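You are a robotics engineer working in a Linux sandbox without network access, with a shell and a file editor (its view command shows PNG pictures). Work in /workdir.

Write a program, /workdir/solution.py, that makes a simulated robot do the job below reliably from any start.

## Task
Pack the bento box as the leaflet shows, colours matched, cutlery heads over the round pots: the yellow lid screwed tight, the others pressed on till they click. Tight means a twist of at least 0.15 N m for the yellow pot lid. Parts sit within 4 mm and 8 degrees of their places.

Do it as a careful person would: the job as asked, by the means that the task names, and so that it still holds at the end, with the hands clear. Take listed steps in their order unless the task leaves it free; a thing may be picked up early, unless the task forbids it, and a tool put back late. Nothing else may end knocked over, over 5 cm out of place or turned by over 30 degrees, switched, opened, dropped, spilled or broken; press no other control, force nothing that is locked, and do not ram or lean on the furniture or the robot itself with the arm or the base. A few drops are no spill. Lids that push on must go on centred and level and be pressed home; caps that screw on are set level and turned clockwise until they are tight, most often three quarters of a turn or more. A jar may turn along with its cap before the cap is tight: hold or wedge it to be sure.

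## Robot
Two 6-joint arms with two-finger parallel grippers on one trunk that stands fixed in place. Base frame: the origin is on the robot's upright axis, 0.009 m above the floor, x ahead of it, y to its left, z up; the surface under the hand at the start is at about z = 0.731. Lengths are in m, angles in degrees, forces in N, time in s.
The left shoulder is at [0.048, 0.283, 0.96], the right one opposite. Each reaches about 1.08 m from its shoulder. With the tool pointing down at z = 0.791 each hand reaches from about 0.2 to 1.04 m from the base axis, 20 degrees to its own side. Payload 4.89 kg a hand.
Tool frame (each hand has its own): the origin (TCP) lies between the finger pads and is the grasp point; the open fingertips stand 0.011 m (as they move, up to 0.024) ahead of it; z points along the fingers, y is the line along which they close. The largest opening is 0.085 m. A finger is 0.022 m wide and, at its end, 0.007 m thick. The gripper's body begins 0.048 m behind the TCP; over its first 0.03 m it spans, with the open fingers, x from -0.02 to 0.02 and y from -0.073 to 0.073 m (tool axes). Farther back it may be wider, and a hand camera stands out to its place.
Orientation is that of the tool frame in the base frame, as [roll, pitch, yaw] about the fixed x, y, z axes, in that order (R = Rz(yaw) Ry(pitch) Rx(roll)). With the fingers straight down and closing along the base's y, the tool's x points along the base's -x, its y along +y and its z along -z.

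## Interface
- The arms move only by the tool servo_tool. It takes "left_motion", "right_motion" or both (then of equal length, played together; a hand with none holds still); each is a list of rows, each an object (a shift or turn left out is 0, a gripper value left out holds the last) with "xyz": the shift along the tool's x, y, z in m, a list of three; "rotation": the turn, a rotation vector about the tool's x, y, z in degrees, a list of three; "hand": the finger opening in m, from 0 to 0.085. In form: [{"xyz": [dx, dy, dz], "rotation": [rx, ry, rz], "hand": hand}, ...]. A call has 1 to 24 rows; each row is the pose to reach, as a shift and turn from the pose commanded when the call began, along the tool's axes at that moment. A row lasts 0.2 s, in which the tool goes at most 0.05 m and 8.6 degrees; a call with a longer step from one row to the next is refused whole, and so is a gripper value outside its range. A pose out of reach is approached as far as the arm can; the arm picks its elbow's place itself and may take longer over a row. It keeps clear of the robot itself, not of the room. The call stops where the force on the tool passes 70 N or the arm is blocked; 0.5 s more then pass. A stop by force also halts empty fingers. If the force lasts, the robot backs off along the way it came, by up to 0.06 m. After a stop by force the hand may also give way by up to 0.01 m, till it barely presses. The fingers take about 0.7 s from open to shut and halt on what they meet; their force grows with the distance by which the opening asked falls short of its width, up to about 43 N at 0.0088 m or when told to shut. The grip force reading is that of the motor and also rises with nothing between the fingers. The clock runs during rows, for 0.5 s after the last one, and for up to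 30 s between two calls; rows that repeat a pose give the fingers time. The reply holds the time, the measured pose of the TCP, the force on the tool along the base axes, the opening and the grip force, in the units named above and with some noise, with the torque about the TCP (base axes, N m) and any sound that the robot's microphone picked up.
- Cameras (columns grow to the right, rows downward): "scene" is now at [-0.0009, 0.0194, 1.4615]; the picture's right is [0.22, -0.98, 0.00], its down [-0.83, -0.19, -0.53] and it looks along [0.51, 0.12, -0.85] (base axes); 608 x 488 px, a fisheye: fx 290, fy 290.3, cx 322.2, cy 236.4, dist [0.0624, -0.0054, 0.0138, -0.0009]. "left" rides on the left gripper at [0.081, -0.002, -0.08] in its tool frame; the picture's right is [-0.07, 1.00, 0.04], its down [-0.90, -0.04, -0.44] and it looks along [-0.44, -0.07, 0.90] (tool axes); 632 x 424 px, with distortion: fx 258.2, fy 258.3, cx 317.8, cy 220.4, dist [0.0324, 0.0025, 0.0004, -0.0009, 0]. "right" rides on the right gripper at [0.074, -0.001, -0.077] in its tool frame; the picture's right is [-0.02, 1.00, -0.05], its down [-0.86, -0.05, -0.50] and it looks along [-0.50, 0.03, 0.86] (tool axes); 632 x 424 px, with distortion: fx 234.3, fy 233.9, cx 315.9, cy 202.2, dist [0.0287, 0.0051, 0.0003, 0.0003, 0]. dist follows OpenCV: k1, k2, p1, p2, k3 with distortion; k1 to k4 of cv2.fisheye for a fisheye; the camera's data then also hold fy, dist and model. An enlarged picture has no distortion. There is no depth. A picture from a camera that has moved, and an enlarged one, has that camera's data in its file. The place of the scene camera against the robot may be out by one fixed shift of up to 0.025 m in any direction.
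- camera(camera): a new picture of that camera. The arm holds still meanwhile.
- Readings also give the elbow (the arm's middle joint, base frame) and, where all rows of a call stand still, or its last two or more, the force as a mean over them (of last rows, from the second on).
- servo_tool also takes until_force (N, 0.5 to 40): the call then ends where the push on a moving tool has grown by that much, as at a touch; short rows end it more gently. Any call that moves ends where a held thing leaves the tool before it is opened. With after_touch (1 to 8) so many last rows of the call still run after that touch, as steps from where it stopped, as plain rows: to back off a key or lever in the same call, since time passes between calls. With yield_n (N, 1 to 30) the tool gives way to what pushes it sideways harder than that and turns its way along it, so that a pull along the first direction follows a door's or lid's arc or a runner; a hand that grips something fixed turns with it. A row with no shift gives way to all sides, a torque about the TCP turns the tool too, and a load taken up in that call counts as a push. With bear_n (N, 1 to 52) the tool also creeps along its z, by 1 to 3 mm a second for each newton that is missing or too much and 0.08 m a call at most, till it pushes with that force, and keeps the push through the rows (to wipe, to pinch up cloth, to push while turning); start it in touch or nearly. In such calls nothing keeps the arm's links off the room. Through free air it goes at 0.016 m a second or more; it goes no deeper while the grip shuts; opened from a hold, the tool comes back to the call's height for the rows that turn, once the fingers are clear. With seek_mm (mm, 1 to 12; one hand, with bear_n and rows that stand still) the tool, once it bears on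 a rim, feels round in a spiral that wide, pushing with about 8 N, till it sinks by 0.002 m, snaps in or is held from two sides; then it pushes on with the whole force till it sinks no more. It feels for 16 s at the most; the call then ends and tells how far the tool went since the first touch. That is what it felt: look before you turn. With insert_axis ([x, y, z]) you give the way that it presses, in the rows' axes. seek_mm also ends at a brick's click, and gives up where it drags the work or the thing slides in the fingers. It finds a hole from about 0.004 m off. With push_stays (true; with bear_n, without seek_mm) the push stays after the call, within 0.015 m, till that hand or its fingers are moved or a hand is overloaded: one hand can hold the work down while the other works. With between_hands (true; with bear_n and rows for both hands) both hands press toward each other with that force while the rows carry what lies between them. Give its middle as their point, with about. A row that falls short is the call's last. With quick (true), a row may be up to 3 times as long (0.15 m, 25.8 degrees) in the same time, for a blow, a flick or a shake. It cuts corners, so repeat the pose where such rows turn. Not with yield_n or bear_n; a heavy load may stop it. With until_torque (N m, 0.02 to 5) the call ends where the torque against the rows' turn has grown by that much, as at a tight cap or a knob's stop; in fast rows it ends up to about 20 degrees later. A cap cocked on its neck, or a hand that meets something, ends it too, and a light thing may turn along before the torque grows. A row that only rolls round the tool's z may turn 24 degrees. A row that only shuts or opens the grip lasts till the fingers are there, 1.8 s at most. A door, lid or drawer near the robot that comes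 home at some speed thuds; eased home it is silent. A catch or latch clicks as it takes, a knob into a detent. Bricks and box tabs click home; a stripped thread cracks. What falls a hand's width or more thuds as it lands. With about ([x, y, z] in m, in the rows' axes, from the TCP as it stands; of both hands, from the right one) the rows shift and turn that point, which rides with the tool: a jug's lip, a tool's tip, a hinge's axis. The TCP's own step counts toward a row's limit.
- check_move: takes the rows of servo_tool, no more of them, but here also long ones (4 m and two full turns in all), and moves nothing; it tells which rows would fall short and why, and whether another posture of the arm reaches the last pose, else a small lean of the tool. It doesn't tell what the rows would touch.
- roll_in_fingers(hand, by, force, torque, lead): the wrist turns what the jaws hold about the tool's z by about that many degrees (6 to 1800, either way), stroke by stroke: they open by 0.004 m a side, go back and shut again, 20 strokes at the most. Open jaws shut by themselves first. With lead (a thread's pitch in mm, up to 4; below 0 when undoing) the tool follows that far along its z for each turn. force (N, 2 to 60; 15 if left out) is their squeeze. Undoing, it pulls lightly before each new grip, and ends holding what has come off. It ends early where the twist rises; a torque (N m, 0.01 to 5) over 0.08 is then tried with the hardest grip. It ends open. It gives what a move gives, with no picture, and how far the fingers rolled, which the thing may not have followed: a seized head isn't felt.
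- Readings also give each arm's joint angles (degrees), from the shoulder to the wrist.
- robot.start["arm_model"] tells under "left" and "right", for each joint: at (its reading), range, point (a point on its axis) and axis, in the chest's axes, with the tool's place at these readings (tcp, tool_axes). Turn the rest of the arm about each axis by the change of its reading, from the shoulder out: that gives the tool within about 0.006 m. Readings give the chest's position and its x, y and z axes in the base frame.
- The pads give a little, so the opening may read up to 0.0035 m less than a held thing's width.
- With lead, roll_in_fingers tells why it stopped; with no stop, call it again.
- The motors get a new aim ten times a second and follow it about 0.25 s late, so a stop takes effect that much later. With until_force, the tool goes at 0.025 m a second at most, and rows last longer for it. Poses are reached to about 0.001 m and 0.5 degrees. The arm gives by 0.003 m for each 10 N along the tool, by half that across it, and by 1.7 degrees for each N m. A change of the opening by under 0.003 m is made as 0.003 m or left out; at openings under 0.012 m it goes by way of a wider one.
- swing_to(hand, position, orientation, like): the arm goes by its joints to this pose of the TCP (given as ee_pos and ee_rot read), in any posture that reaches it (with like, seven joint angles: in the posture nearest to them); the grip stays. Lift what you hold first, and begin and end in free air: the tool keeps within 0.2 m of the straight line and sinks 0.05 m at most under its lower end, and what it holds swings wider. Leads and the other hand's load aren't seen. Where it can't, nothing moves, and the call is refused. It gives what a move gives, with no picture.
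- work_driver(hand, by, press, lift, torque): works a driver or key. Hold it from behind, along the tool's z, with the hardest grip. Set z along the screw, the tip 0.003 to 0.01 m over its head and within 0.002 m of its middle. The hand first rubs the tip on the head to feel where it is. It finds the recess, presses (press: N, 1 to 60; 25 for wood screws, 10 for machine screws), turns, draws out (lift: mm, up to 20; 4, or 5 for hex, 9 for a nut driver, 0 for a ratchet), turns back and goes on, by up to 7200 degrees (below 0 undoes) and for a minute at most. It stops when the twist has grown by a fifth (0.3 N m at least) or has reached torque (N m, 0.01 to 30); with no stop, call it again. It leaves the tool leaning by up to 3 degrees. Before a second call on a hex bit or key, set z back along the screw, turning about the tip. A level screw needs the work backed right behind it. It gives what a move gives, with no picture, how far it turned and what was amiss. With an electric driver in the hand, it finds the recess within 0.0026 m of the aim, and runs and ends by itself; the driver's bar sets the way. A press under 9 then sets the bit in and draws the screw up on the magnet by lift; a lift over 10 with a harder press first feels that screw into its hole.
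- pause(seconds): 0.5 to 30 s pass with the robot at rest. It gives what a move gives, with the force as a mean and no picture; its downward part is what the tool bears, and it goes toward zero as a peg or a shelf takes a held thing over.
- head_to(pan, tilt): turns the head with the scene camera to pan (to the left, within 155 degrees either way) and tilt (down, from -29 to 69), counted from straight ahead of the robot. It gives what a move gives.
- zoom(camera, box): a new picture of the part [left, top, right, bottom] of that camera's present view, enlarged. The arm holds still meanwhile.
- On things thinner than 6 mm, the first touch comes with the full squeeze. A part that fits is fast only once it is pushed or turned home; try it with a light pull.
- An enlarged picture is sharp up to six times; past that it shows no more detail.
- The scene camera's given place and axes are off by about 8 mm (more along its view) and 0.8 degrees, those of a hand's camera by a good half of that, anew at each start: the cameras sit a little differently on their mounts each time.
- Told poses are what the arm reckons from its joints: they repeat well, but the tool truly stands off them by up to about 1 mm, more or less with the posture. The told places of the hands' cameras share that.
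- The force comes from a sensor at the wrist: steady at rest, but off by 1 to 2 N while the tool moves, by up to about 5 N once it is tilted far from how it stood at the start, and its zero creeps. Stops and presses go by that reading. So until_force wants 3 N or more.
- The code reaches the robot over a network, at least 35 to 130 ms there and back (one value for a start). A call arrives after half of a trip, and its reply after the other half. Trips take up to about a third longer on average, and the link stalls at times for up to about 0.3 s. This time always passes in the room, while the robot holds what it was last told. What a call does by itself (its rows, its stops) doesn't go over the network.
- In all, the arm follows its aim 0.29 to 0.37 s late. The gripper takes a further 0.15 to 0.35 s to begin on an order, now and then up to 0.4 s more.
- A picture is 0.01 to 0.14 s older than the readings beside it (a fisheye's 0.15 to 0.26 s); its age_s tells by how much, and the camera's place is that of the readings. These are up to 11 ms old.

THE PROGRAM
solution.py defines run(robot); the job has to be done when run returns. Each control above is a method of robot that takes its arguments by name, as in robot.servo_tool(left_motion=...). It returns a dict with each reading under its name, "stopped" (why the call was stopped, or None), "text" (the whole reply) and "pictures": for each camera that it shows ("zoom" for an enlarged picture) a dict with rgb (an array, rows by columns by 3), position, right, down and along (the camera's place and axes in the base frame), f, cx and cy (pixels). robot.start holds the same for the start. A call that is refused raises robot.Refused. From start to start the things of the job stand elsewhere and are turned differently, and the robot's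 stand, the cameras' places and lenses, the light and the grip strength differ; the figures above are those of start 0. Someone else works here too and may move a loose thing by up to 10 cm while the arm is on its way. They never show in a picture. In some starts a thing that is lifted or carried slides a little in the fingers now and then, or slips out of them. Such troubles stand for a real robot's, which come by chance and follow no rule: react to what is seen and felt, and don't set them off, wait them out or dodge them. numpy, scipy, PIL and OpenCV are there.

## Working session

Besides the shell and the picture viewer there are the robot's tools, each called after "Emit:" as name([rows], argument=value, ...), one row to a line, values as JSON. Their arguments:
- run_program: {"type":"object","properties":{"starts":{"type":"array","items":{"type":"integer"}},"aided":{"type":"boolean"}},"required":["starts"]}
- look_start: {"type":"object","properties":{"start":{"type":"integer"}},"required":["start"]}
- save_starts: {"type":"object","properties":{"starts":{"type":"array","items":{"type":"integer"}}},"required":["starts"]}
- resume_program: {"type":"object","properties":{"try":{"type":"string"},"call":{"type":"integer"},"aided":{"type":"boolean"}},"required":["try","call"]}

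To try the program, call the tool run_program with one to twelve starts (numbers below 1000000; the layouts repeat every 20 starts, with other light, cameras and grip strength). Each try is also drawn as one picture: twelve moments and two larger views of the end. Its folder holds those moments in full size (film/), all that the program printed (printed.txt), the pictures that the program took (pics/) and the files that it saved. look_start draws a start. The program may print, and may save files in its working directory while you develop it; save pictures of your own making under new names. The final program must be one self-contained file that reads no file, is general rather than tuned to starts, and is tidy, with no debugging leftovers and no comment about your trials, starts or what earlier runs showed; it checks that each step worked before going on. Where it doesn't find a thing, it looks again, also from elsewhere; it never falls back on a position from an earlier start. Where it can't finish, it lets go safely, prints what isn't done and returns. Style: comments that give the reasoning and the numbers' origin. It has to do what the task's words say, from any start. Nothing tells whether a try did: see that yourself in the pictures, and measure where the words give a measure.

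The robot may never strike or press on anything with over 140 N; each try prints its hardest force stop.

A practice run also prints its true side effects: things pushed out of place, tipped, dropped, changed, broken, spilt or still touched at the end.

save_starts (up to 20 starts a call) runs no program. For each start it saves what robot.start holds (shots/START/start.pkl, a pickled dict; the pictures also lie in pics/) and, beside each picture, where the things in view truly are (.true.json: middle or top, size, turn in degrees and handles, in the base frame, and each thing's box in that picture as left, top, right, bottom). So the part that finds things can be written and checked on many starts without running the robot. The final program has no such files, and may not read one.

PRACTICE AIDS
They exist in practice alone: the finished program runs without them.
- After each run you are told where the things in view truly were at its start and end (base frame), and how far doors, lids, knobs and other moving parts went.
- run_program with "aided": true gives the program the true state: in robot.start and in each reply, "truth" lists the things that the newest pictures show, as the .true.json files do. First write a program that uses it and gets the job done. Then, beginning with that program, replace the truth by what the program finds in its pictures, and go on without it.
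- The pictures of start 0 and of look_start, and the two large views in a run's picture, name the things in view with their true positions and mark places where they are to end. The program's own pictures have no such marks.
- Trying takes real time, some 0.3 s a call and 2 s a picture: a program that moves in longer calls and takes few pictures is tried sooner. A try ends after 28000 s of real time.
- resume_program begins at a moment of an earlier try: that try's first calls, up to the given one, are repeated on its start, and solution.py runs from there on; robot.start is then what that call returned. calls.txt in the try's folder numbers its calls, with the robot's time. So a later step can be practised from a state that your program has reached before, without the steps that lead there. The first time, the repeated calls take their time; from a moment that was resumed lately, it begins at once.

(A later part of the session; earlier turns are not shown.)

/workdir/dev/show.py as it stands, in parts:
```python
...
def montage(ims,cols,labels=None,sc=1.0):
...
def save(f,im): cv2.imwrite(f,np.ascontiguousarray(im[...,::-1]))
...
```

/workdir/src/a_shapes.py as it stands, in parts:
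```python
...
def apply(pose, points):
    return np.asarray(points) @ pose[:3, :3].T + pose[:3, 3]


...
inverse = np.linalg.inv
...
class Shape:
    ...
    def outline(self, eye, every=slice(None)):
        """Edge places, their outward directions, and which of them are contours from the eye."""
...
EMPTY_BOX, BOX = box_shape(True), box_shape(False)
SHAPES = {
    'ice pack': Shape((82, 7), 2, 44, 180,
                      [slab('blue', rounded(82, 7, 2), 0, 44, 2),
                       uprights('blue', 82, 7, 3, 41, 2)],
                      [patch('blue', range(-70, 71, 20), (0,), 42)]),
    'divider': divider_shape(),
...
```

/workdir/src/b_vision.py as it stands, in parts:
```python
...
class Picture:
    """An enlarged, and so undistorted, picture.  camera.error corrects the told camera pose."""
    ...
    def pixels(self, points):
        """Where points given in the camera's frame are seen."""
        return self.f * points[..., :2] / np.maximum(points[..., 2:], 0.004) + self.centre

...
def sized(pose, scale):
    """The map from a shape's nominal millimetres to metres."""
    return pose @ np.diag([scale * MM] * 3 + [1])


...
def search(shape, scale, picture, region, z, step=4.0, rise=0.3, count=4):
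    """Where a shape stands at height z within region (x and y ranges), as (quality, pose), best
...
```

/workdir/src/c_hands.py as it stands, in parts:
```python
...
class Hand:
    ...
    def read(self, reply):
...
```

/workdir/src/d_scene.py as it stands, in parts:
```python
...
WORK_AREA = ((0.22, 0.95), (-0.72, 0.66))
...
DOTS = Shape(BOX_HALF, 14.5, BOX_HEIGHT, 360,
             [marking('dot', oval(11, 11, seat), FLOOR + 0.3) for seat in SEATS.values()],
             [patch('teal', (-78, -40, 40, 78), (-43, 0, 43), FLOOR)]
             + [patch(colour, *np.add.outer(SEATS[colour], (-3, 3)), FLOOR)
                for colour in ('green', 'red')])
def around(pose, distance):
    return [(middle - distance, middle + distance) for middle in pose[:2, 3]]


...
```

```bash
cd /workdir && cat src/c_hands.py src/d_scene.py dev/tail_survey.py
```

```text
# --------------------------------------------------------------------------- cameras and hands

DOWNWARD = np.diag([-1.0, 1.0, -1.0, 1.0])     # the tool at yaw 0: its camera on the robot's side
WRIST_RANGE = 168.0     # the last joint turns 175 degrees either way
CREEP = 2 * MM          # per row: at 10 mm/s a touch stops the arm before the force builds up
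TOUCH = 4.0             # N; the reading is off by up to 2 N while the tool moves


def tool_pose(position, yaw):
    return pose_of(position, yaw) @ DOWNWARD


class Camera:
    def __init__(self, robot, name):
        self.robot, self.name = robot, name
        self.lens = robot.start['pictures'][name]
        self.error = np.eye(4)

    def enlarge(self, told, points):
        """A picture of the part of the view that holds the points; with None, of all of it."""
        lens = self.lens
        size = np.array(lens['rgb'].shape[1::-1])
        low, high = np.zeros(2), size
        if points is not None:
            rays = apply(inverse(told @ self.error), points)
            rays = np.clip(rays / np.maximum(rays[:, 2:], 0.01), (-2, -2, 1), (2, 2, 1))
            matrix = np.array([[lens['f'], 0, lens['cx']],
                               [0, lens.get('fy', lens['f']), lens['cy']], [0, 0, 1]], float)
            model = cv2.fisheye if lens.get('model') == 'fisheye' else cv2
            pixels = model.projectPoints(rays[None], np.zeros(3), np.zeros(3), matrix,
                                         np.array(lens.get('dist', [0] * 4), float))[0]
            low = np.clip(pixels.reshape(-1, 2).min(0), 0, size - 60)
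            high = np.clip(pixels.reshape(-1, 2).max(0), low + 60, size)
        reply = self.robot.zoom(camera=self.name, box=[int(v) for v in (*low, *high)])
        return Picture(reply['pictures']['zoom'], self)


class Hand:
    """One arm.  Rows are reckoned from the measured pose, so that errors never add up."""

    def __init__(self, robot, side):
        self.robot, self.side, self.sign = robot, side, 1 if side == 'left' else -1
        self.camera = Camera(robot, side)
        self.shoulder = np.array(robot.start['arm_model'][side]['point'][0][:2])
        self.clicks = 0
        self.read(robot.start)
        self.mount = inverse(self.pose) @ told_pose(self.camera.lens)

    def read(self, reply):
        self.pose = pose_of(reply[f'{self.side}_ee_pos'])
        self.pose[:3, :3] = Rotation.from_euler('xyz', reply[f'{self.side}_ee_rot'],
                                                degrees=True).as_matrix()
        self.force = np.array(reply[f'{self.side}_wrist_force'])
        self.torque = np.array(reply[f'{self.side}_wrist_torque'])
        self.opening = reply[f'{self.side}_gripper_width']
        self.stopped = reply['stopped']
        self.clicks += 'click' in reply['text']

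    @property
    def position(self):
        return self.pose[:3, 3]

    def heading(self, position):
        """The yaw at which the wrist joint is in its middle; the hand hangs 0.134 m inward of
        the arm's plane."""
        x, y = position[:2] - self.shoulder
        return np.degrees(np.arctan2(y, x) + self.sign * np.arcsin(min(1, 0.134 / np.hypot(x, y))))

    def wrist(self, pose):
        return wrap(yaw_of(pose) - self.heading(pose[:3, 3]))

    def reaches(self, position):
        """With the tool down the arm spans 0.25 to 0.92 m from its shoulder's upright axis."""
        return 0.255 < np.linalg.norm(position[:2] - self.shoulder) < 0.88

    def send(self, rows, **options):
        self.read(self.robot.servo_tool(**{f'{self.side}_motion': rows}, **options))

    def follow(self, poses, opening=None, **options):
        """Play poses as rows.  Returns whether the arm got through without a stop."""
        for first in range(0, len(poses), 24):
            rows = [{'xyz': apply(inverse(self.pose), pose[:3, 3]).tolist(),
                     'rotation': turn_between(self.pose, pose).tolist()}
                    for pose in poses[first:first + 24]]
            if opening is not None:
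                rows[0]['hand'] = float(np.clip(opening, 0, 0.085))
            self.send(rows, **options)
            if self.stopped:
                return False
        return True

    def line(self, start, end, step):
        """Poses from start to end, turning the way that the wrist joint allows."""
        yaws = [self.heading(pose[:3, 3]) + self.wrist(pose) for pose in (start, end)]
        leans = [turn_between(tool_pose((0, 0, 0), yaw), pose)
                 for yaw, pose in zip(yaws, (start, end))]
        turn = abs(yaws[1] - yaws[0]) + np.linalg.norm(leans[1] - leans[0])
        shift = end[:3, 3] - start[:3, 3]
        # 7 degrees a row keep the 24 rows of a call under half a turn.
        count = int(np.ceil(max(1, np.linalg.norm(shift) / step, turn / 7)))
        return [tool_pose(start[:3, 3] + t * shift, yaws[0] + t * (yaws[1] - yaws[0]))
                @ twist((0, 0, 0), np.radians(leans[0] + t * (leans[1] - leans[0])))
                for t in np.arange(1, count + 1) / count]

    def move(self, *waypoints, step=0.035, opening=None):
        """Through free air; the last pose is repeated so that the arm is at rest afterwards."""
        poses = [pose for start, end in zip((self.pose, *waypoints), waypoints)
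                 for pose in self.line(start, end, step)]
        if not self.follow(poses + poses[-1:], opening):
            raise Setback(f'the {self.side} hand was stopped on its way')

    def settle(self, goal):
        """Move, and take out what is left of the error."""
        for _ in range(3):
            self.move(goal, step=0.02)
            if (apart(self.pose, goal) < 0.2 * MM and abs(self.position[2] - goal[2, 3]) < 0.6 * MM
                    and np.linalg.norm(turn_between(self.pose, goal)) < 0.2):
                return
        if np.linalg.norm(self.position - goal[:3, 3]) > 2 * MM:
            raise Setback(f'the {self.side} hand does not reach its place')

    def feel(self, goal, force=TOUCH, step=CREEP):
        """Creep toward the goal.  Returns whether something was met."""
        return not self.follow(self.line(self.pose, goal, step), until_force=force)

    def travel(self, goal, height, opening=None):
        """Up to the height, across, and down to the goal."""
        over = [raised(pose, max(0, height - pose[2, 3])) for pose in (self.pose, goal)]
        self.move(*over, goal, opening=opening)

    def fingers(self, opening):
        self.send([{'hand': float(np.clip(opening, 0, 0.085))}] * 2)

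    def bear(self, force, rows=8, **options):
        self.send([{'xyz': [0, 0, 0]}] * rows, bear_n=force, **options)

    def relax(self):
        """Take the load off the arm, which gives by 0.3 mm a newton along the tool and by half
        that across it."""
        load = self.pose[:3, :3].T @ self.force
        if np.linalg.norm(load) > 3:
            self.send([{'xyz': (load * (0.15, 0.15, 0.3) * MM * t).tolist()} for t in (0.5, 1, 1)])

    def look(self, points=None, margin=2 * MM):
        """A picture with the fingers masked; margin allows for the camera's unknown place."""
        picture = self.camera.enlarge(self.pose @ self.mount, points)
        for block in gripper_blocks(self.opening)[:-1]:
            x, y, z = np.add(block, (-margin, margin))
            picture.hide(apply(self.pose, [(i, j, k) for i in x for j in y for k in z]))
        return picture


# ------------------------------------------------------------------------------ the work place

NOMINAL_TABLE = 0.735       # about where the task puts the table; measured before any grasp
WORK_AREA = ((0.22, 0.95), (-0.72, 0.66))
FOUND = 0.5                 # a search's quality from which a part counts as found
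DOTS = Shape(BOX_HALF, 14.5, BOX_HEIGHT, 360,
             [marking('dot', oval(11, 11, seat), FLOOR + 0.3) for seat in SEATS.values()],
             [patch('teal', (-78, -40, 40, 78), (-43, 0, 43), FLOOR)]
             + [patch(colour, *np.add.outer(SEATS[colour], (-3, 3)), FLOOR)
                for colour in ('green', 'red')])


def around(pose, distance):
    return [(middle - distance, middle + distance) for middle in pose[:2, 3]]


class Workplace:
    """What is known of the table: its height, the scale, the box and the loose parts."""

    def __init__(self, robot):
        self.robot = robot
        self.hands = [Hand(robot, 'left'), Hand(robot, 'right')]
        self.head = Camera(robot, 'scene')
        self.table, self.scale, self.box = NOMINAL_TABLE, 1.0, None
        self.loose = []         # (name, pose) of the parts that lie on the table

    @property
    def mm(self):
        """One nominal millimetre in metres."""
        return self.scale * MM

    @property
    def clear_height(self):
        """TCP height at which the shut fingertips pass 20 mm over the box, the tallest part."""
        return self.table + BOX_HEIGHT * self.mm + 0.045

    def hull(self, shape, pose, margin=0.0):
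        grown = shape.hull + margin * np.sign(shape.hull) * (1, 1, 0)
        return apply(sized(pose, self.scale), grown)

    def park(self, hand):
        """Out of the other arm's way and of the head camera's view."""
        goal = tool_pose((0.45, 0.42 * hand.sign, 1.05), 0)
        if np.linalg.norm(hand.position - goal[:3, 3]) > 0.02:
            hand.travel(goal, self.clear_height + 0.03)

    def make_room_for(self, hand):
        for other in self.hands:
            if other is not hand:
                self.park(other)

    def head_pictures(self):
        """The work area in overlapping enlargements of about a pixel to the millimetre."""
        for hand in self.hands:
            self.park(hand)
        xs, (y_low, y_high) = WORK_AREA
        return [self.head.enlarge(told_pose(self.head.lens),
                                  [(x, middle + y, self.table) for x in xs for y in (-0.3, 0.3)])
                for middle in np.linspace(y_low + 0.3, y_high - 0.3, 3)]

    def teal_spots(self, pictures):
        """Middles of the large teal areas (the box and its lid), those without a handle first."""
        (x_low, x_high), (y_low, y_high) = WORK_AREA
        grid = np.mgrid[x_low:x_high:0.005, y_low:y_high:0.005]
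        places = np.dstack([*grid, np.full(grid[0].shape, self.table + 0.035)])
        teal, white = (sum(p.coloured(p.project(places), colour) for p in pictures) > 0
                       for colour in ('teal', 'white'))
        share = cv2.GaussianBlur(teal - 3.0 * white, (0, 0), 8)
        spots = []
        while len(spots) < 3 and share.max() > 0.3:
            spots.append(places.reshape(-1, 3)[share.argmax()])
            share[np.linalg.norm(places - spots[-1], axis=2) < 0.16] = 0
        return spots

    def spot_dots(self, hand, middle, yaw, height, aside):
        """Look into the empty box from a given side.  Returns the picture and the box's pose and
        scale that explain its dots, or None."""
        over = pose_of((*middle[:2], self.table + height), yaw)
        hand.travel(over @ pose_of((0.01, aside, 0)) @ DOWNWARD, self.clear_height, opening=0.085)
        picture = hand.look(apply(pose_of((*middle[:2], self.table + 0.06), yaw),
                                  [(x, y, 0) for x in (-0.12, 0.13) for y in (-0.13, 0.13)]), 7 * MM)
        found = [(quality, pose, scale) for scale in (0.94, 1.0, 1.06)
                 for quality, pose in search(DOTS, scale, picture, around(over, 0.12), self.table,
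                                             step=6.0, rise=15.0, count=1)]
        quality, pose, scale = max(found, key=lambda entry: entry[0], default=(0, None, None))
        return (picture, pose, scale) if quality > FOUND else None

    def calibrate(self, hand, middle):
        """Find how the hand's camera really sits, with the box's pose and the scale.

        Turning the wrist shows the camera's offset from the tool's axis, shifting it gives the
        scale, and a touch on the box's floor gives the offset along the axis.
        """
        self.make_room_for(hand)
        views = []
        for yaw, height, aside in ((0, 0.24, 0), (0, 0.2, 0.08), (0, 0.2, -0.08),
                                   (-100, 0.19, 0), (0, 0.14, 0), (100, 0.19, 0)):
            view = self.spot_dots(hand, middle, yaw, height, aside)
            if view is None and not views:
                raise Setback('the box is not where it seemed to be')
            if view:
                views.append(view)
                middle = view[1][:3, 3]
        pictures = [view[0] for view in views]
        guess = pose_of((*middle[:2], self.table), yaw_of(views[-1][1]))
        dots = np.array([(*seat, FLOOR) for seat in SEATS.values()])
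        seen = np.array([p.project(apply(sized(pose, scale), dots)) for p, pose, scale in views])
        # The camera's error (5 mm and half a degree), the box's pose, the scale.
        spread = np.array([0.005] * 3 + [0.01] * 3 + [0.03, 0.03, 0.02, 0.1, 0.1])

        def to_camera(x, picture):
            return (inverse(picture.told @ twist(x[:3], x[3:6]))
                    @ sized(guess @ twist(x[6:9], (0, 0, x[9])), 1 + x[10]))

        def misses(x):
            pixels = [p.pixels(apply(to_camera(x, p), dots)) for p in pictures]
            return np.r_[(pixels - seen).ravel(), x / spread]

        rough = least_squares(misses, np.zeros(11), x_scale=spread)
        fine, support = fit_edges(EMPTY_BOX, pictures, lambda x, p: to_camera(rough.x + x, p),
                                  spread, 3.0)
        if len(views) < 5 or abs(rough.fun).max() > 5 or support < 0.6:
            raise Setback('the views of the box do not agree')
        x = rough.x + fine
        box, scale = guess @ twist(x[6:9], (0, 0, x[9])), 1 + x[10]
        rise = self.touch_floor(hand, box, scale)
        along_tool = inverse(hand.mount) @ pose_of((0, 0, -rise)) @ hand.mount
        hand.camera.error = along_tool @ twist(x[:3], x[3:6])
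        self.box, self.scale = raised(box, rise), scale
        self.table = self.box[2, 3]
        return scale

    def touch_floor(self, hand, box, scale):
        """By how much the box's floor is higher than the camera made it."""
        yaw = wrap(yaw_of(box) + 90, 180)
        floor = tool_pose(box[:3, 3] + (FLOOR * scale * MM + tip_reach(0.03)) * UP, yaw)
        hand.travel(raised(floor, 0.018), self.clear_height, opening=0.03)
        met = hand.feel(raised(floor, -0.018), 3.0, 1.5 * MM)
        rise = hand.position[2] - floor[2, 3]
        hand.move(raised(hand.pose, self.clear_height - hand.position[2]))
        if not met:
            raise Setback("the box's floor was not felt")
        return rise

    def set_up(self):
        pictures = self.head_pictures()
        scales = []
        for hand in self.hands:
            spots = [self.box[:3, 3]] * 2 if scales else self.teal_spots(pictures)
            sweep = [np.array((x, y, 0)) for x in (0.5, 0.68) for y in (0, 0.2, -0.2)]
            for middle in spots + spots + sweep:
                try:
                    scales.append(self.calibrate(hand, middle))
                    break
                except Setback as setback:
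                    print(f'{setback}; looking again')
            else:
                raise Setback('the empty box was not found')
        self.scale = np.mean(scales)
        # The head camera's shift follows from where it sees the box.
        found = [entry for picture in pictures for entry in search(
            BOX, self.scale, picture, around(self.box, 0.07), self.table, 8.0, 25.0, 2)]
        quality, seen = max(found, key=lambda entry: entry[0], default=(0, None))
        if quality > FOUND:
            told = pictures[0].told
            self.head.error = inverse(told) @ pose_of(self.box[:3, 3] - seen[:3, 3]) @ told
        self.survey(pictures, SHAPES)

    def stand_height(self, name):
        """The dividers stand 5.5 mm up, in the slots of their rack."""
        return self.table + (5.5 * self.mm if name == 'divider' else 0)

    def survey(self, pictures, names):
        """Note where the named parts are seen; each place goes to the shape that fits it best."""
        found = sorted(((quality, name, pose) for name in names for picture in pictures
                        for quality, pose in search(SHAPES[name], self.scale, picture, WORK_AREA,
                                                    self.stand_height(name), rise=8.0)
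                        if quality > FOUND), key=lambda entry: -entry[0])
        self.loose = [entry for entry in self.loose if entry[0] not in names]
        for _, name, pose in found:
            if (sum(other == name for other, _ in self.loose) < (2 if name == 'divider' else 1)
                    and all(apart(pose, place) > 0.022 for _, place in self.loose)):
                self.loose.append((name, raised(pose, self.stand_height(name) - pose[2, 3])))


import pickle, time
LOG=[]
_pi=Picture.__init__
def pi(self,data,camera):
    _pi(self,data,camera); LOG.append(dict(data,camera=camera.name))
Picture.__init__=pi
def run(robot):
    w=Workplace(robot)
    _c=w.calibrate
    def cal(hand,middle):
        t=time.process_time(); s=_c(hand,middle); e=hand.camera.error
        print(hand.side,'scale %.4f'%s,'box',(w.box[:3,3]*1000).round(1),round(yaw_of(w.box),2),'err',(e[:3,3]*1000).round(1),turn_between(np.eye(4),e).round(2),'cpu %.1f'%(time.process_time()-t)); return s
    w.calibrate=cal
    try:
        w.set_up()
    finally:
        pickle.dump(dict(log=LOG,truth=robot.start.get('truth'),table=w.table,scale=w.scale,box=w.box,err={c.name:c.error for c in (w.head,w.hands[0].camera,w.hands[1].camera)}),open('log.pkl','wb'))
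    print('head',(w.head.error[:3,3]*1000).round(1),'cpu',time.process_time())
    print('; '.join('%s %s %d'%(n,(p[:2,3]*1000).round(),yaw_of(p)) for n,p in w.loose))
```

View /workdir/start0/pics/000_scene.png

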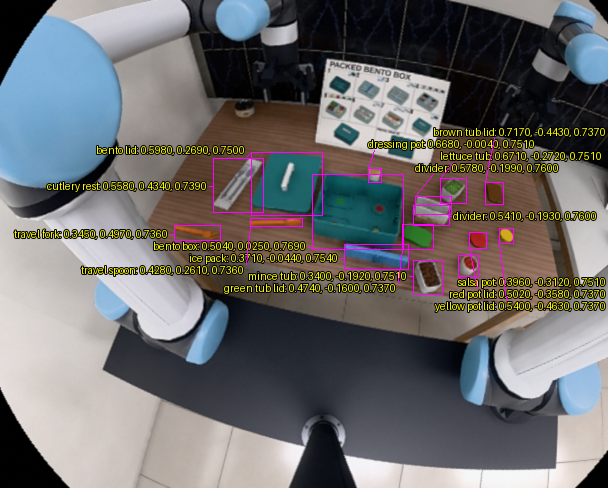

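```bash
cd /workdir && ls runs/007_start0 runs/007_start0/pics | head -50; cat runs/007_start0/printed.txt; cat runs/007_start0/calls.txt | head -60; cat dev/show.py; cat mont.py; cat shots/0/pics/*scene*.true.json | head -c 3000
```

```text
runs/007_start0:
calls.txt
film
film.png
log.pkl
pics
printed.txt
solution.py

runs/007_start0/pics:
000_left.json
000_left.png
000_right.json
000_right.png
000_scene.json
000_scene.png
004_zoom.json
004_zoom.png
005_zoom.json
005_zoom.png
006_zoom.json
006_zoom.png
008_zoom.json
008_zoom.png
011_zoom.json
011_zoom.png
014_zoom.json
014_zoom.png
017_zoom.json
017_zoom.png
020_zoom.json
020_zoom.png
023_zoom.json
023_zoom.png
031_zoom.json
031_zoom.png
034_zoom.json
034_zoom.png
037_zoom.json
037_zoom.png
040_zoom.json
040_zoom.png
043_zoom.json
043_zoom.png
046_zoom.json
046_zoom.png
left scale 1.0473 box [503.1  24.7 730.9] -90.65 err [-2.3 -0.3 -3.8] [-0.35 -0.04 -0.21] cpu 70.5
right scale 1.0478 box [503.4  25.  731.1] -90.69 err [ 0.8 -0.2 -1.3] [-0.06 -0.26  0.17] cpu 73.5
head [0. 0. 0.] cpu 223.5146591
divider [ 561. -190.] 81; mince tub [ 358. -190.] 22; brown lid [ 738. -439.] 0; divider [ 598. -196.] 81; green lid [ 493. -157.] 71; lettuce tub [ 694. -269.] 143; spoon [445. 265.] -77; red lid [ 528. -359.] 0; ice pack [389. -41.] 88; yellow lid [ 570. -469.] 0; salsa pot [ 418. -312.] 0; cutlery rest [578. 442.] -10; box lid [626. 279.] 3; dressing pot [684.   1.] 0; fork [370. 517.] -89
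1 2.8 s servo_tool
2 5.5 s servo_tool
3 5.6 s zoom
4 5.8 s zoom
5 6.0 s zoom
6 9.9 s servo_tool
7 10.0 s zoom
8 24.5 s servo_tool
9 24.6 s zoom
10 37.9 s servo_tool
11 38.0 s zoom
12 51.8 s servo_tool
13 51.9 s zoom
14 68.5 s servo_tool
15 68.7 s zoom
16 84.5 s servo_tool
17 84.6 s zoom
18 103.1 s servo_tool
19 106.7 s servo_tool
20 108.4 s servo_tool
21 112.4 s servo_tool
22 116.7 s servo_tool
23 116.9 s zoom
24 130.2 s servo_tool
25 130.4 s zoom
26 144.1 s servo_tool
27 144.3 s zoom
28 160.1 s servo_tool
29 160.3 s zoom
30 177.3 s servo_tool
31 177.5 s zoom
32 193.7 s servo_tool
33 193.9 s zoom
34 212.8 s servo_tool
35 216.4 s servo_tool
36 218.0 s servo_tool
import pickle,sys,cv2,numpy as np
def montage(ims,cols,labels=None,sc=1.0):
    ims=[cv2.resize(i,None,fx=sc,fy=sc,interpolation=cv2.INTER_AREA if sc<1 else cv2.INTER_CUBIC) if sc!=1 else i for i in ims]
    h=max(i.shape[0] for i in ims); w=max(i.shape[1] for i in ims)
    rows=(len(ims)+cols-1)//cols
    M=np.zeros((rows*h,cols*w,3),np.uint8)
    for k,i in enumerate(ims):
        r,c=divmod(k,cols); M[r*h:r*h+i.shape[0],c*w:c*w+i.shape[1]]=i
        if labels: cv2.putText(M,str(labels[k]),(c*w+3,r*h+14),0,0.5,(0,0,0),3); cv2.putText(M,str(labels[k]),(c*w+3,r*h+14),0,0.5,(255,255,0),1)
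    return M
def save(f,im): cv2.imwrite(f,np.ascontiguousarray(im[...,::-1]))
if __name__=='__main__':
    L=pickle.load(open(sys.argv[1],'rb')); ids=[int(a) for a in sys.argv[4:]]
    save(sys.argv[2],montage([L[i]['rgb'] for i in ids],int(sys.argv[3]),[f"{i} {L[i]['tag']}" for i in ids]))
import sys, cv2, numpy as np
out=sys.argv[1]; cols=int(sys.argv[2]); sc=float(sys.argv[3]); fs=sys.argv[4:]
ims=[cv2.imread(f) for f in fs]
ims=[cv2.resize(i,None,fx=sc,fy=sc,interpolation=cv2.INTER_AREA if sc<1 else cv2.INTER_CUBIC) for i in ims]
h=max(i.shape[0] for i in ims); w=max(i.shape[1] for i in ims)
rows=(len(ims)+cols-1)//cols
M=np.zeros((rows*h,cols*w,3),np.uint8)
for k,i in enumerate(ims):
    r,c=divmod(k,cols); M[r*h:r*h+i.shape[0],c*w:c*w+i.shape[1]]=i
    cv2.putText(M,'/'.join(fs[k].split('/')[-3:]).replace('pics/',''),(c*w+3,r*h+12),0,0.4,(0,255,255),1)
cv2.imwrite(out,M)
{"time_s": 0.0, "things": [{"name": "bento box", "centre": [0.504, 0.025, 0.769], "size": [0.237, 0.181, 0.075], "yaw": -91.0, "tilt": 0, "foot_top_z": [0.731, 0.807], "box": [312, 174, 403, 249]}, {"name": "ice pack", "centre": [0.371, -0.044, 0.754], "size": [0.025, 0.172, 0.046], "yaw": 178.0, "tilt": 0, "foot_top_z": [0.731, 0.777], "box": [344, 244, 408, 269]}, {"name": "divider", "centre": [0.541, -0.193, 0.76], "size": [0.106, 0.004, 0.046], "yaw": 81.0, "tilt": 0, "foot_top_z": [0.737, 0.783], "box": [413, 205, 449, 225]}, {"name": "divider", "centre": [0.578, -0.199, 0.76], "size": [0.106, 0.004, 0.046], "yaw": 81.0, "tilt": 0, "foot_top_z": [0.737, 0.783], "box": [415, 196, 451, 214]}, {"name": "lettuce tub", "centre": [0.671, -0.272, 0.751], "size": [0.079, 0.05, 0.04], "yaw": 143.0, "tilt": 0, "foot_top_z": [0.731, 0.771], "box": [440, 178, 466, 203]}, {"name": "mince tub", "centre": [0.34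, -0.192, 0.751], "size": [0.079, 0.05, 0.04], "yaw": -157.0, "tilt": 0, "foot_top_z": [0.731, 0.771], "box": [413, 260, 442, 294]}, {"name": "salsa pot", "centre": [0.396, -0.312, 0.751], "size": [0.048, 0.048, 0.04], "yaw": -88.0, "tilt": 0, "foot_top_z": [0.731, 0.771], "box": [458, 255, 478, 276]}, {"name": "dressing pot", "centre": [0.668, -0.004, 0.751], "size": [0.039, 0.039, 0.04], "yaw": 33.0, "tilt": 0, "foot_top_z": [0.731, 0.771], "box": [368, 168, 381, 182]}, {"name": "travel fork", "centre": [0.345, 0.497, 0.736], "size": [0.157, 0.023, 0.009], "yaw": -89.0, "tilt": 0, "foot_top_z": [0.731, 0.741], "box": [174, 225, 220, 240]}, {"name": "travel spoon", "centre": [0.428, 0.261, 0.736], "size": [0.157, 0.026, 0.009], "yaw": -77.0, "tilt": 0, "foot_top_z": [0.731, 0.741], "box": [250, 218, 302, 226]}, {"name": "cutlery rest", "centre": [0.558, 0.434, 0.739], "size": [0.226, 0.056, 0.015], "yaw": -11.0, "tilt": 0, "foot_top_z": [0.731, 0.746], "box": [213, 158, 263, 212]}, {"name": "green tub lid", "centre": [0.474, -0.16, 0.737], "size": [0.087, 0.058, 0.012], "yaw": -109.0, "tilt": 0, "foot_top_z": [0.731, 0.743], "box": [402, 224, 433, 249]}, {"name": "brown tub lid", "centre": [0.717, -0.443, 0.737], "size": [0.087, 0.058, 0.012], "yaw": 179.0, "tilt": 0, "foot_top_z": [0.731, 0.743], "box": [485, 182, 503, 204]}, {"name": "red pot lid", "centre": [0.502, -0.358, 0.737], "size": [0.056, 0.056, 0.012], "yaw": -173.0, "tilt": 0, "foot_top_z": [0.731, 0.743], "box": [469, 232, 486, 248]}, {"name": "yellow pot lid", "centre": [0.54, -0.463, 0.737], "size": [0.047, 0.047, 0.012], "yaw": -97.0, "tilt": 0, "foot_top_z": [0.731, 0.743], "box": [499, 228, 513, 243]}, {"name": "bento lid", "centre": [0.598, 0.269, 0.75], "size": [0.246, 0.189, 0.038], "yaw": 3.0, "tilt":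 0, "foot_top_z": [0.731, 0.769], "box": [251, 152, 322, 215]}]}
```

```bash
cd /workdir && cat > dev/leaf.py <<'E'
import cv2,numpy as np,json,glob,sys
sys.path.insert(0,'dev')
from show import montage
ims=[]
for s in range(10):
    f=glob.glob(f'shots/{s}/pics/*scene.png')[0]
    im=cv2.imread(f)
    ims.append(im[20:290,230:530])
cv2.imwrite('tmp/leaf.png',montage(ims,4,list(range(10)),1.6))
E
python3 dev/leaf.py
cat > dev/off.py <<'E'
import pickle,sys,time,glob,numpy as np,cv2
src=''.join(open(f).read() for f in sorted(glob.glob('/workdir/src/[a-z]_*.py')))
exec(src,globals())
sys.path.insert(0,'/workdir/dev')
from show import montage,save
class Cam:
    def __init__(s,name,err): s.name=name; s.error=err
def load(path):
    D=pickle.load(open(path,'rb'))
    cams={n:Cam(n,e) for n,e in D['err'].items()}
    pics=[]
    for d in D['log']:
        p=Picture(d,cams[d['camera']]); p.data=d; pics.append(p)
        if 'clear' in d: p.clear=d['clear']
    return D,cams,pics
def draw(p,items,scale,im=None):
    if im is None:
        im=(p.rgb*255).astype(np.uint8).copy()
        im[p.clear==0]=im[p.clear==0]*0.6+40
    for shape,pose in items:
        T=inverse(p.pose)@sized(pose,scale)
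        pts,ac,c=shape.outline(inverse(T)[:3,3])
        for u,v in p.pixels(apply(T,pts[c])):
            if abs(u)<5000 and abs(v)<5000: cv2.circle(im,(int(u*16),int(v*16)),14,(255,0,255),-1,cv2.LINE_AA,4)
    return im
E
cat > dev/t1.py <<'E'
exec(open('/workdir/dev/off.py').read())
import cProfile,pstats
D,cams,pics=load('runs/007_start0/log.pkl')
print([p.camera.name for p in pics])
save('tmp/a.png',montage([draw(p,[(BOX,D['box'])],D['scale']) for p in pics[:6]],3))
pr=cProfile.Profile(); pr.enable()
r=search(DOTS,1.06,pics[3],around(D['box'],0.12),D['table'],6.0,15.0,1)
print(r)
for n in SHAPES:
    t=time.time(); r=search(SHAPES[n],D['scale'],pics[0],WORK_AREA,D['table'],rise=8.0); print(n,round(time.time()-t,1),[round(q,2) for q,_ in r])
pr.disable(); pstats.Stats(pr).sort_stats('cumtime').print_stats(14)
E
python3 dev/t1.py 2>&1 | cut -c1-150
```

```text
['scene', 'scene', 'scene', 'left', 'left', 'left', 'left', 'left', 'left', 'right', 'right', 'right', 'right', 'right', 'right']
[(np.float64(1.0), array([[-0.0109812 ,  0.9999397 ,  0.        ,  0.50383204],
       [-0.9999397 , -0.0109812 ,  0.        ,  0.02458735],
       [ 0.        ,  0.        ,  1.        ,  0.72628782],
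       [ 0.        ,  0.        ,  0.        ,  1.        ]]))]
ice pack 0.3 [np.float64(0.37), np.float64(0.31), np.float64(0.18), np.float64(0.11)]
divider 2.1 [np.float64(1.0), np.float64(0.98), np.float64(0.6), np.float64(0.51)]
lettuce tub 0.2 [np.float64(0.94), np.float64(0.41), np.float64(0.36), np.float64(0.13)]
mince tub 10.6 [np.float64(1.0), np.float64(0.42), np.float64(0.36), np.float64(0.36)]
salsa pot 0.6 [np.float64(0.89), np.float64(0.28), np.float64(0.27), np.float64(0.23)]
dressing pot 0.0 [np.float64(0.33), np.float64(0.11), np.float64(0.11), np.float64(0.08)]
green lid 0.2 [np.float64(0.96), np.float64(0.96), np.float64(0.96), np.float64(0.21)]
brown lid 1.9 [np.float64(0.99), np.float64(0.99), np.float64(0.49), np.float64(0.37)]
red lid 0.0 [np.float64(0.93), np.float64(0.93), np.float64(0.93), np.float64(0.93)]
yellow lid 0.0 [np.float64(0.92), np.float64(0.92)]
cutlery rest 4.5 [np.float64(0.23), np.float64(0.22), np.float64(0.22), np.float64(0.18)]
spoon 0.4 []
fork 0.4 []
box lid 0.4 []
         440793 function calls (440773 primitive calls) in 25.518 seconds

   Ordered by: cumulative time
   List reduced from 229 to 14 due to restriction <14>

   ncalls  tottime  percall  cumtime  percall filename:lineno(function)
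       15    0.263    0.018   25.517    1.701 <string>:524(search)
      210    1.801    0.009   19.448    0.093 <string>:509(contour_match)
      468    3.383    0.007   11.547    0.025 <string>:225(outline)
    22163    5.921    0.000    5.921    0.000 {method 'reduce' of 'numpy.ufunc' objects}
    13604    0.008    0.000    3.564    0.000 {method 'sum' of 'numpy.ndarray' objects}
     1194    0.651    0.001    3.558    0.003 <string>:45(unit)
    10606    2.722    0.000    2.722    0.000 <string>:360(pixels)
      253    0.069    0.000    2.607    0.010 <string>:497(colour_match)
     1965    0.001    0.000    2.570    0.001 <string>:541(<genexpr>)
     1310    2.569    0.002    2.569    0.002 {filter2D}
      678    1.304    0.002    1.941    0.003 <string>:388(cue_values)
     2808    0.158    0.000    1.609    0.001 <string>:338(sample)
```

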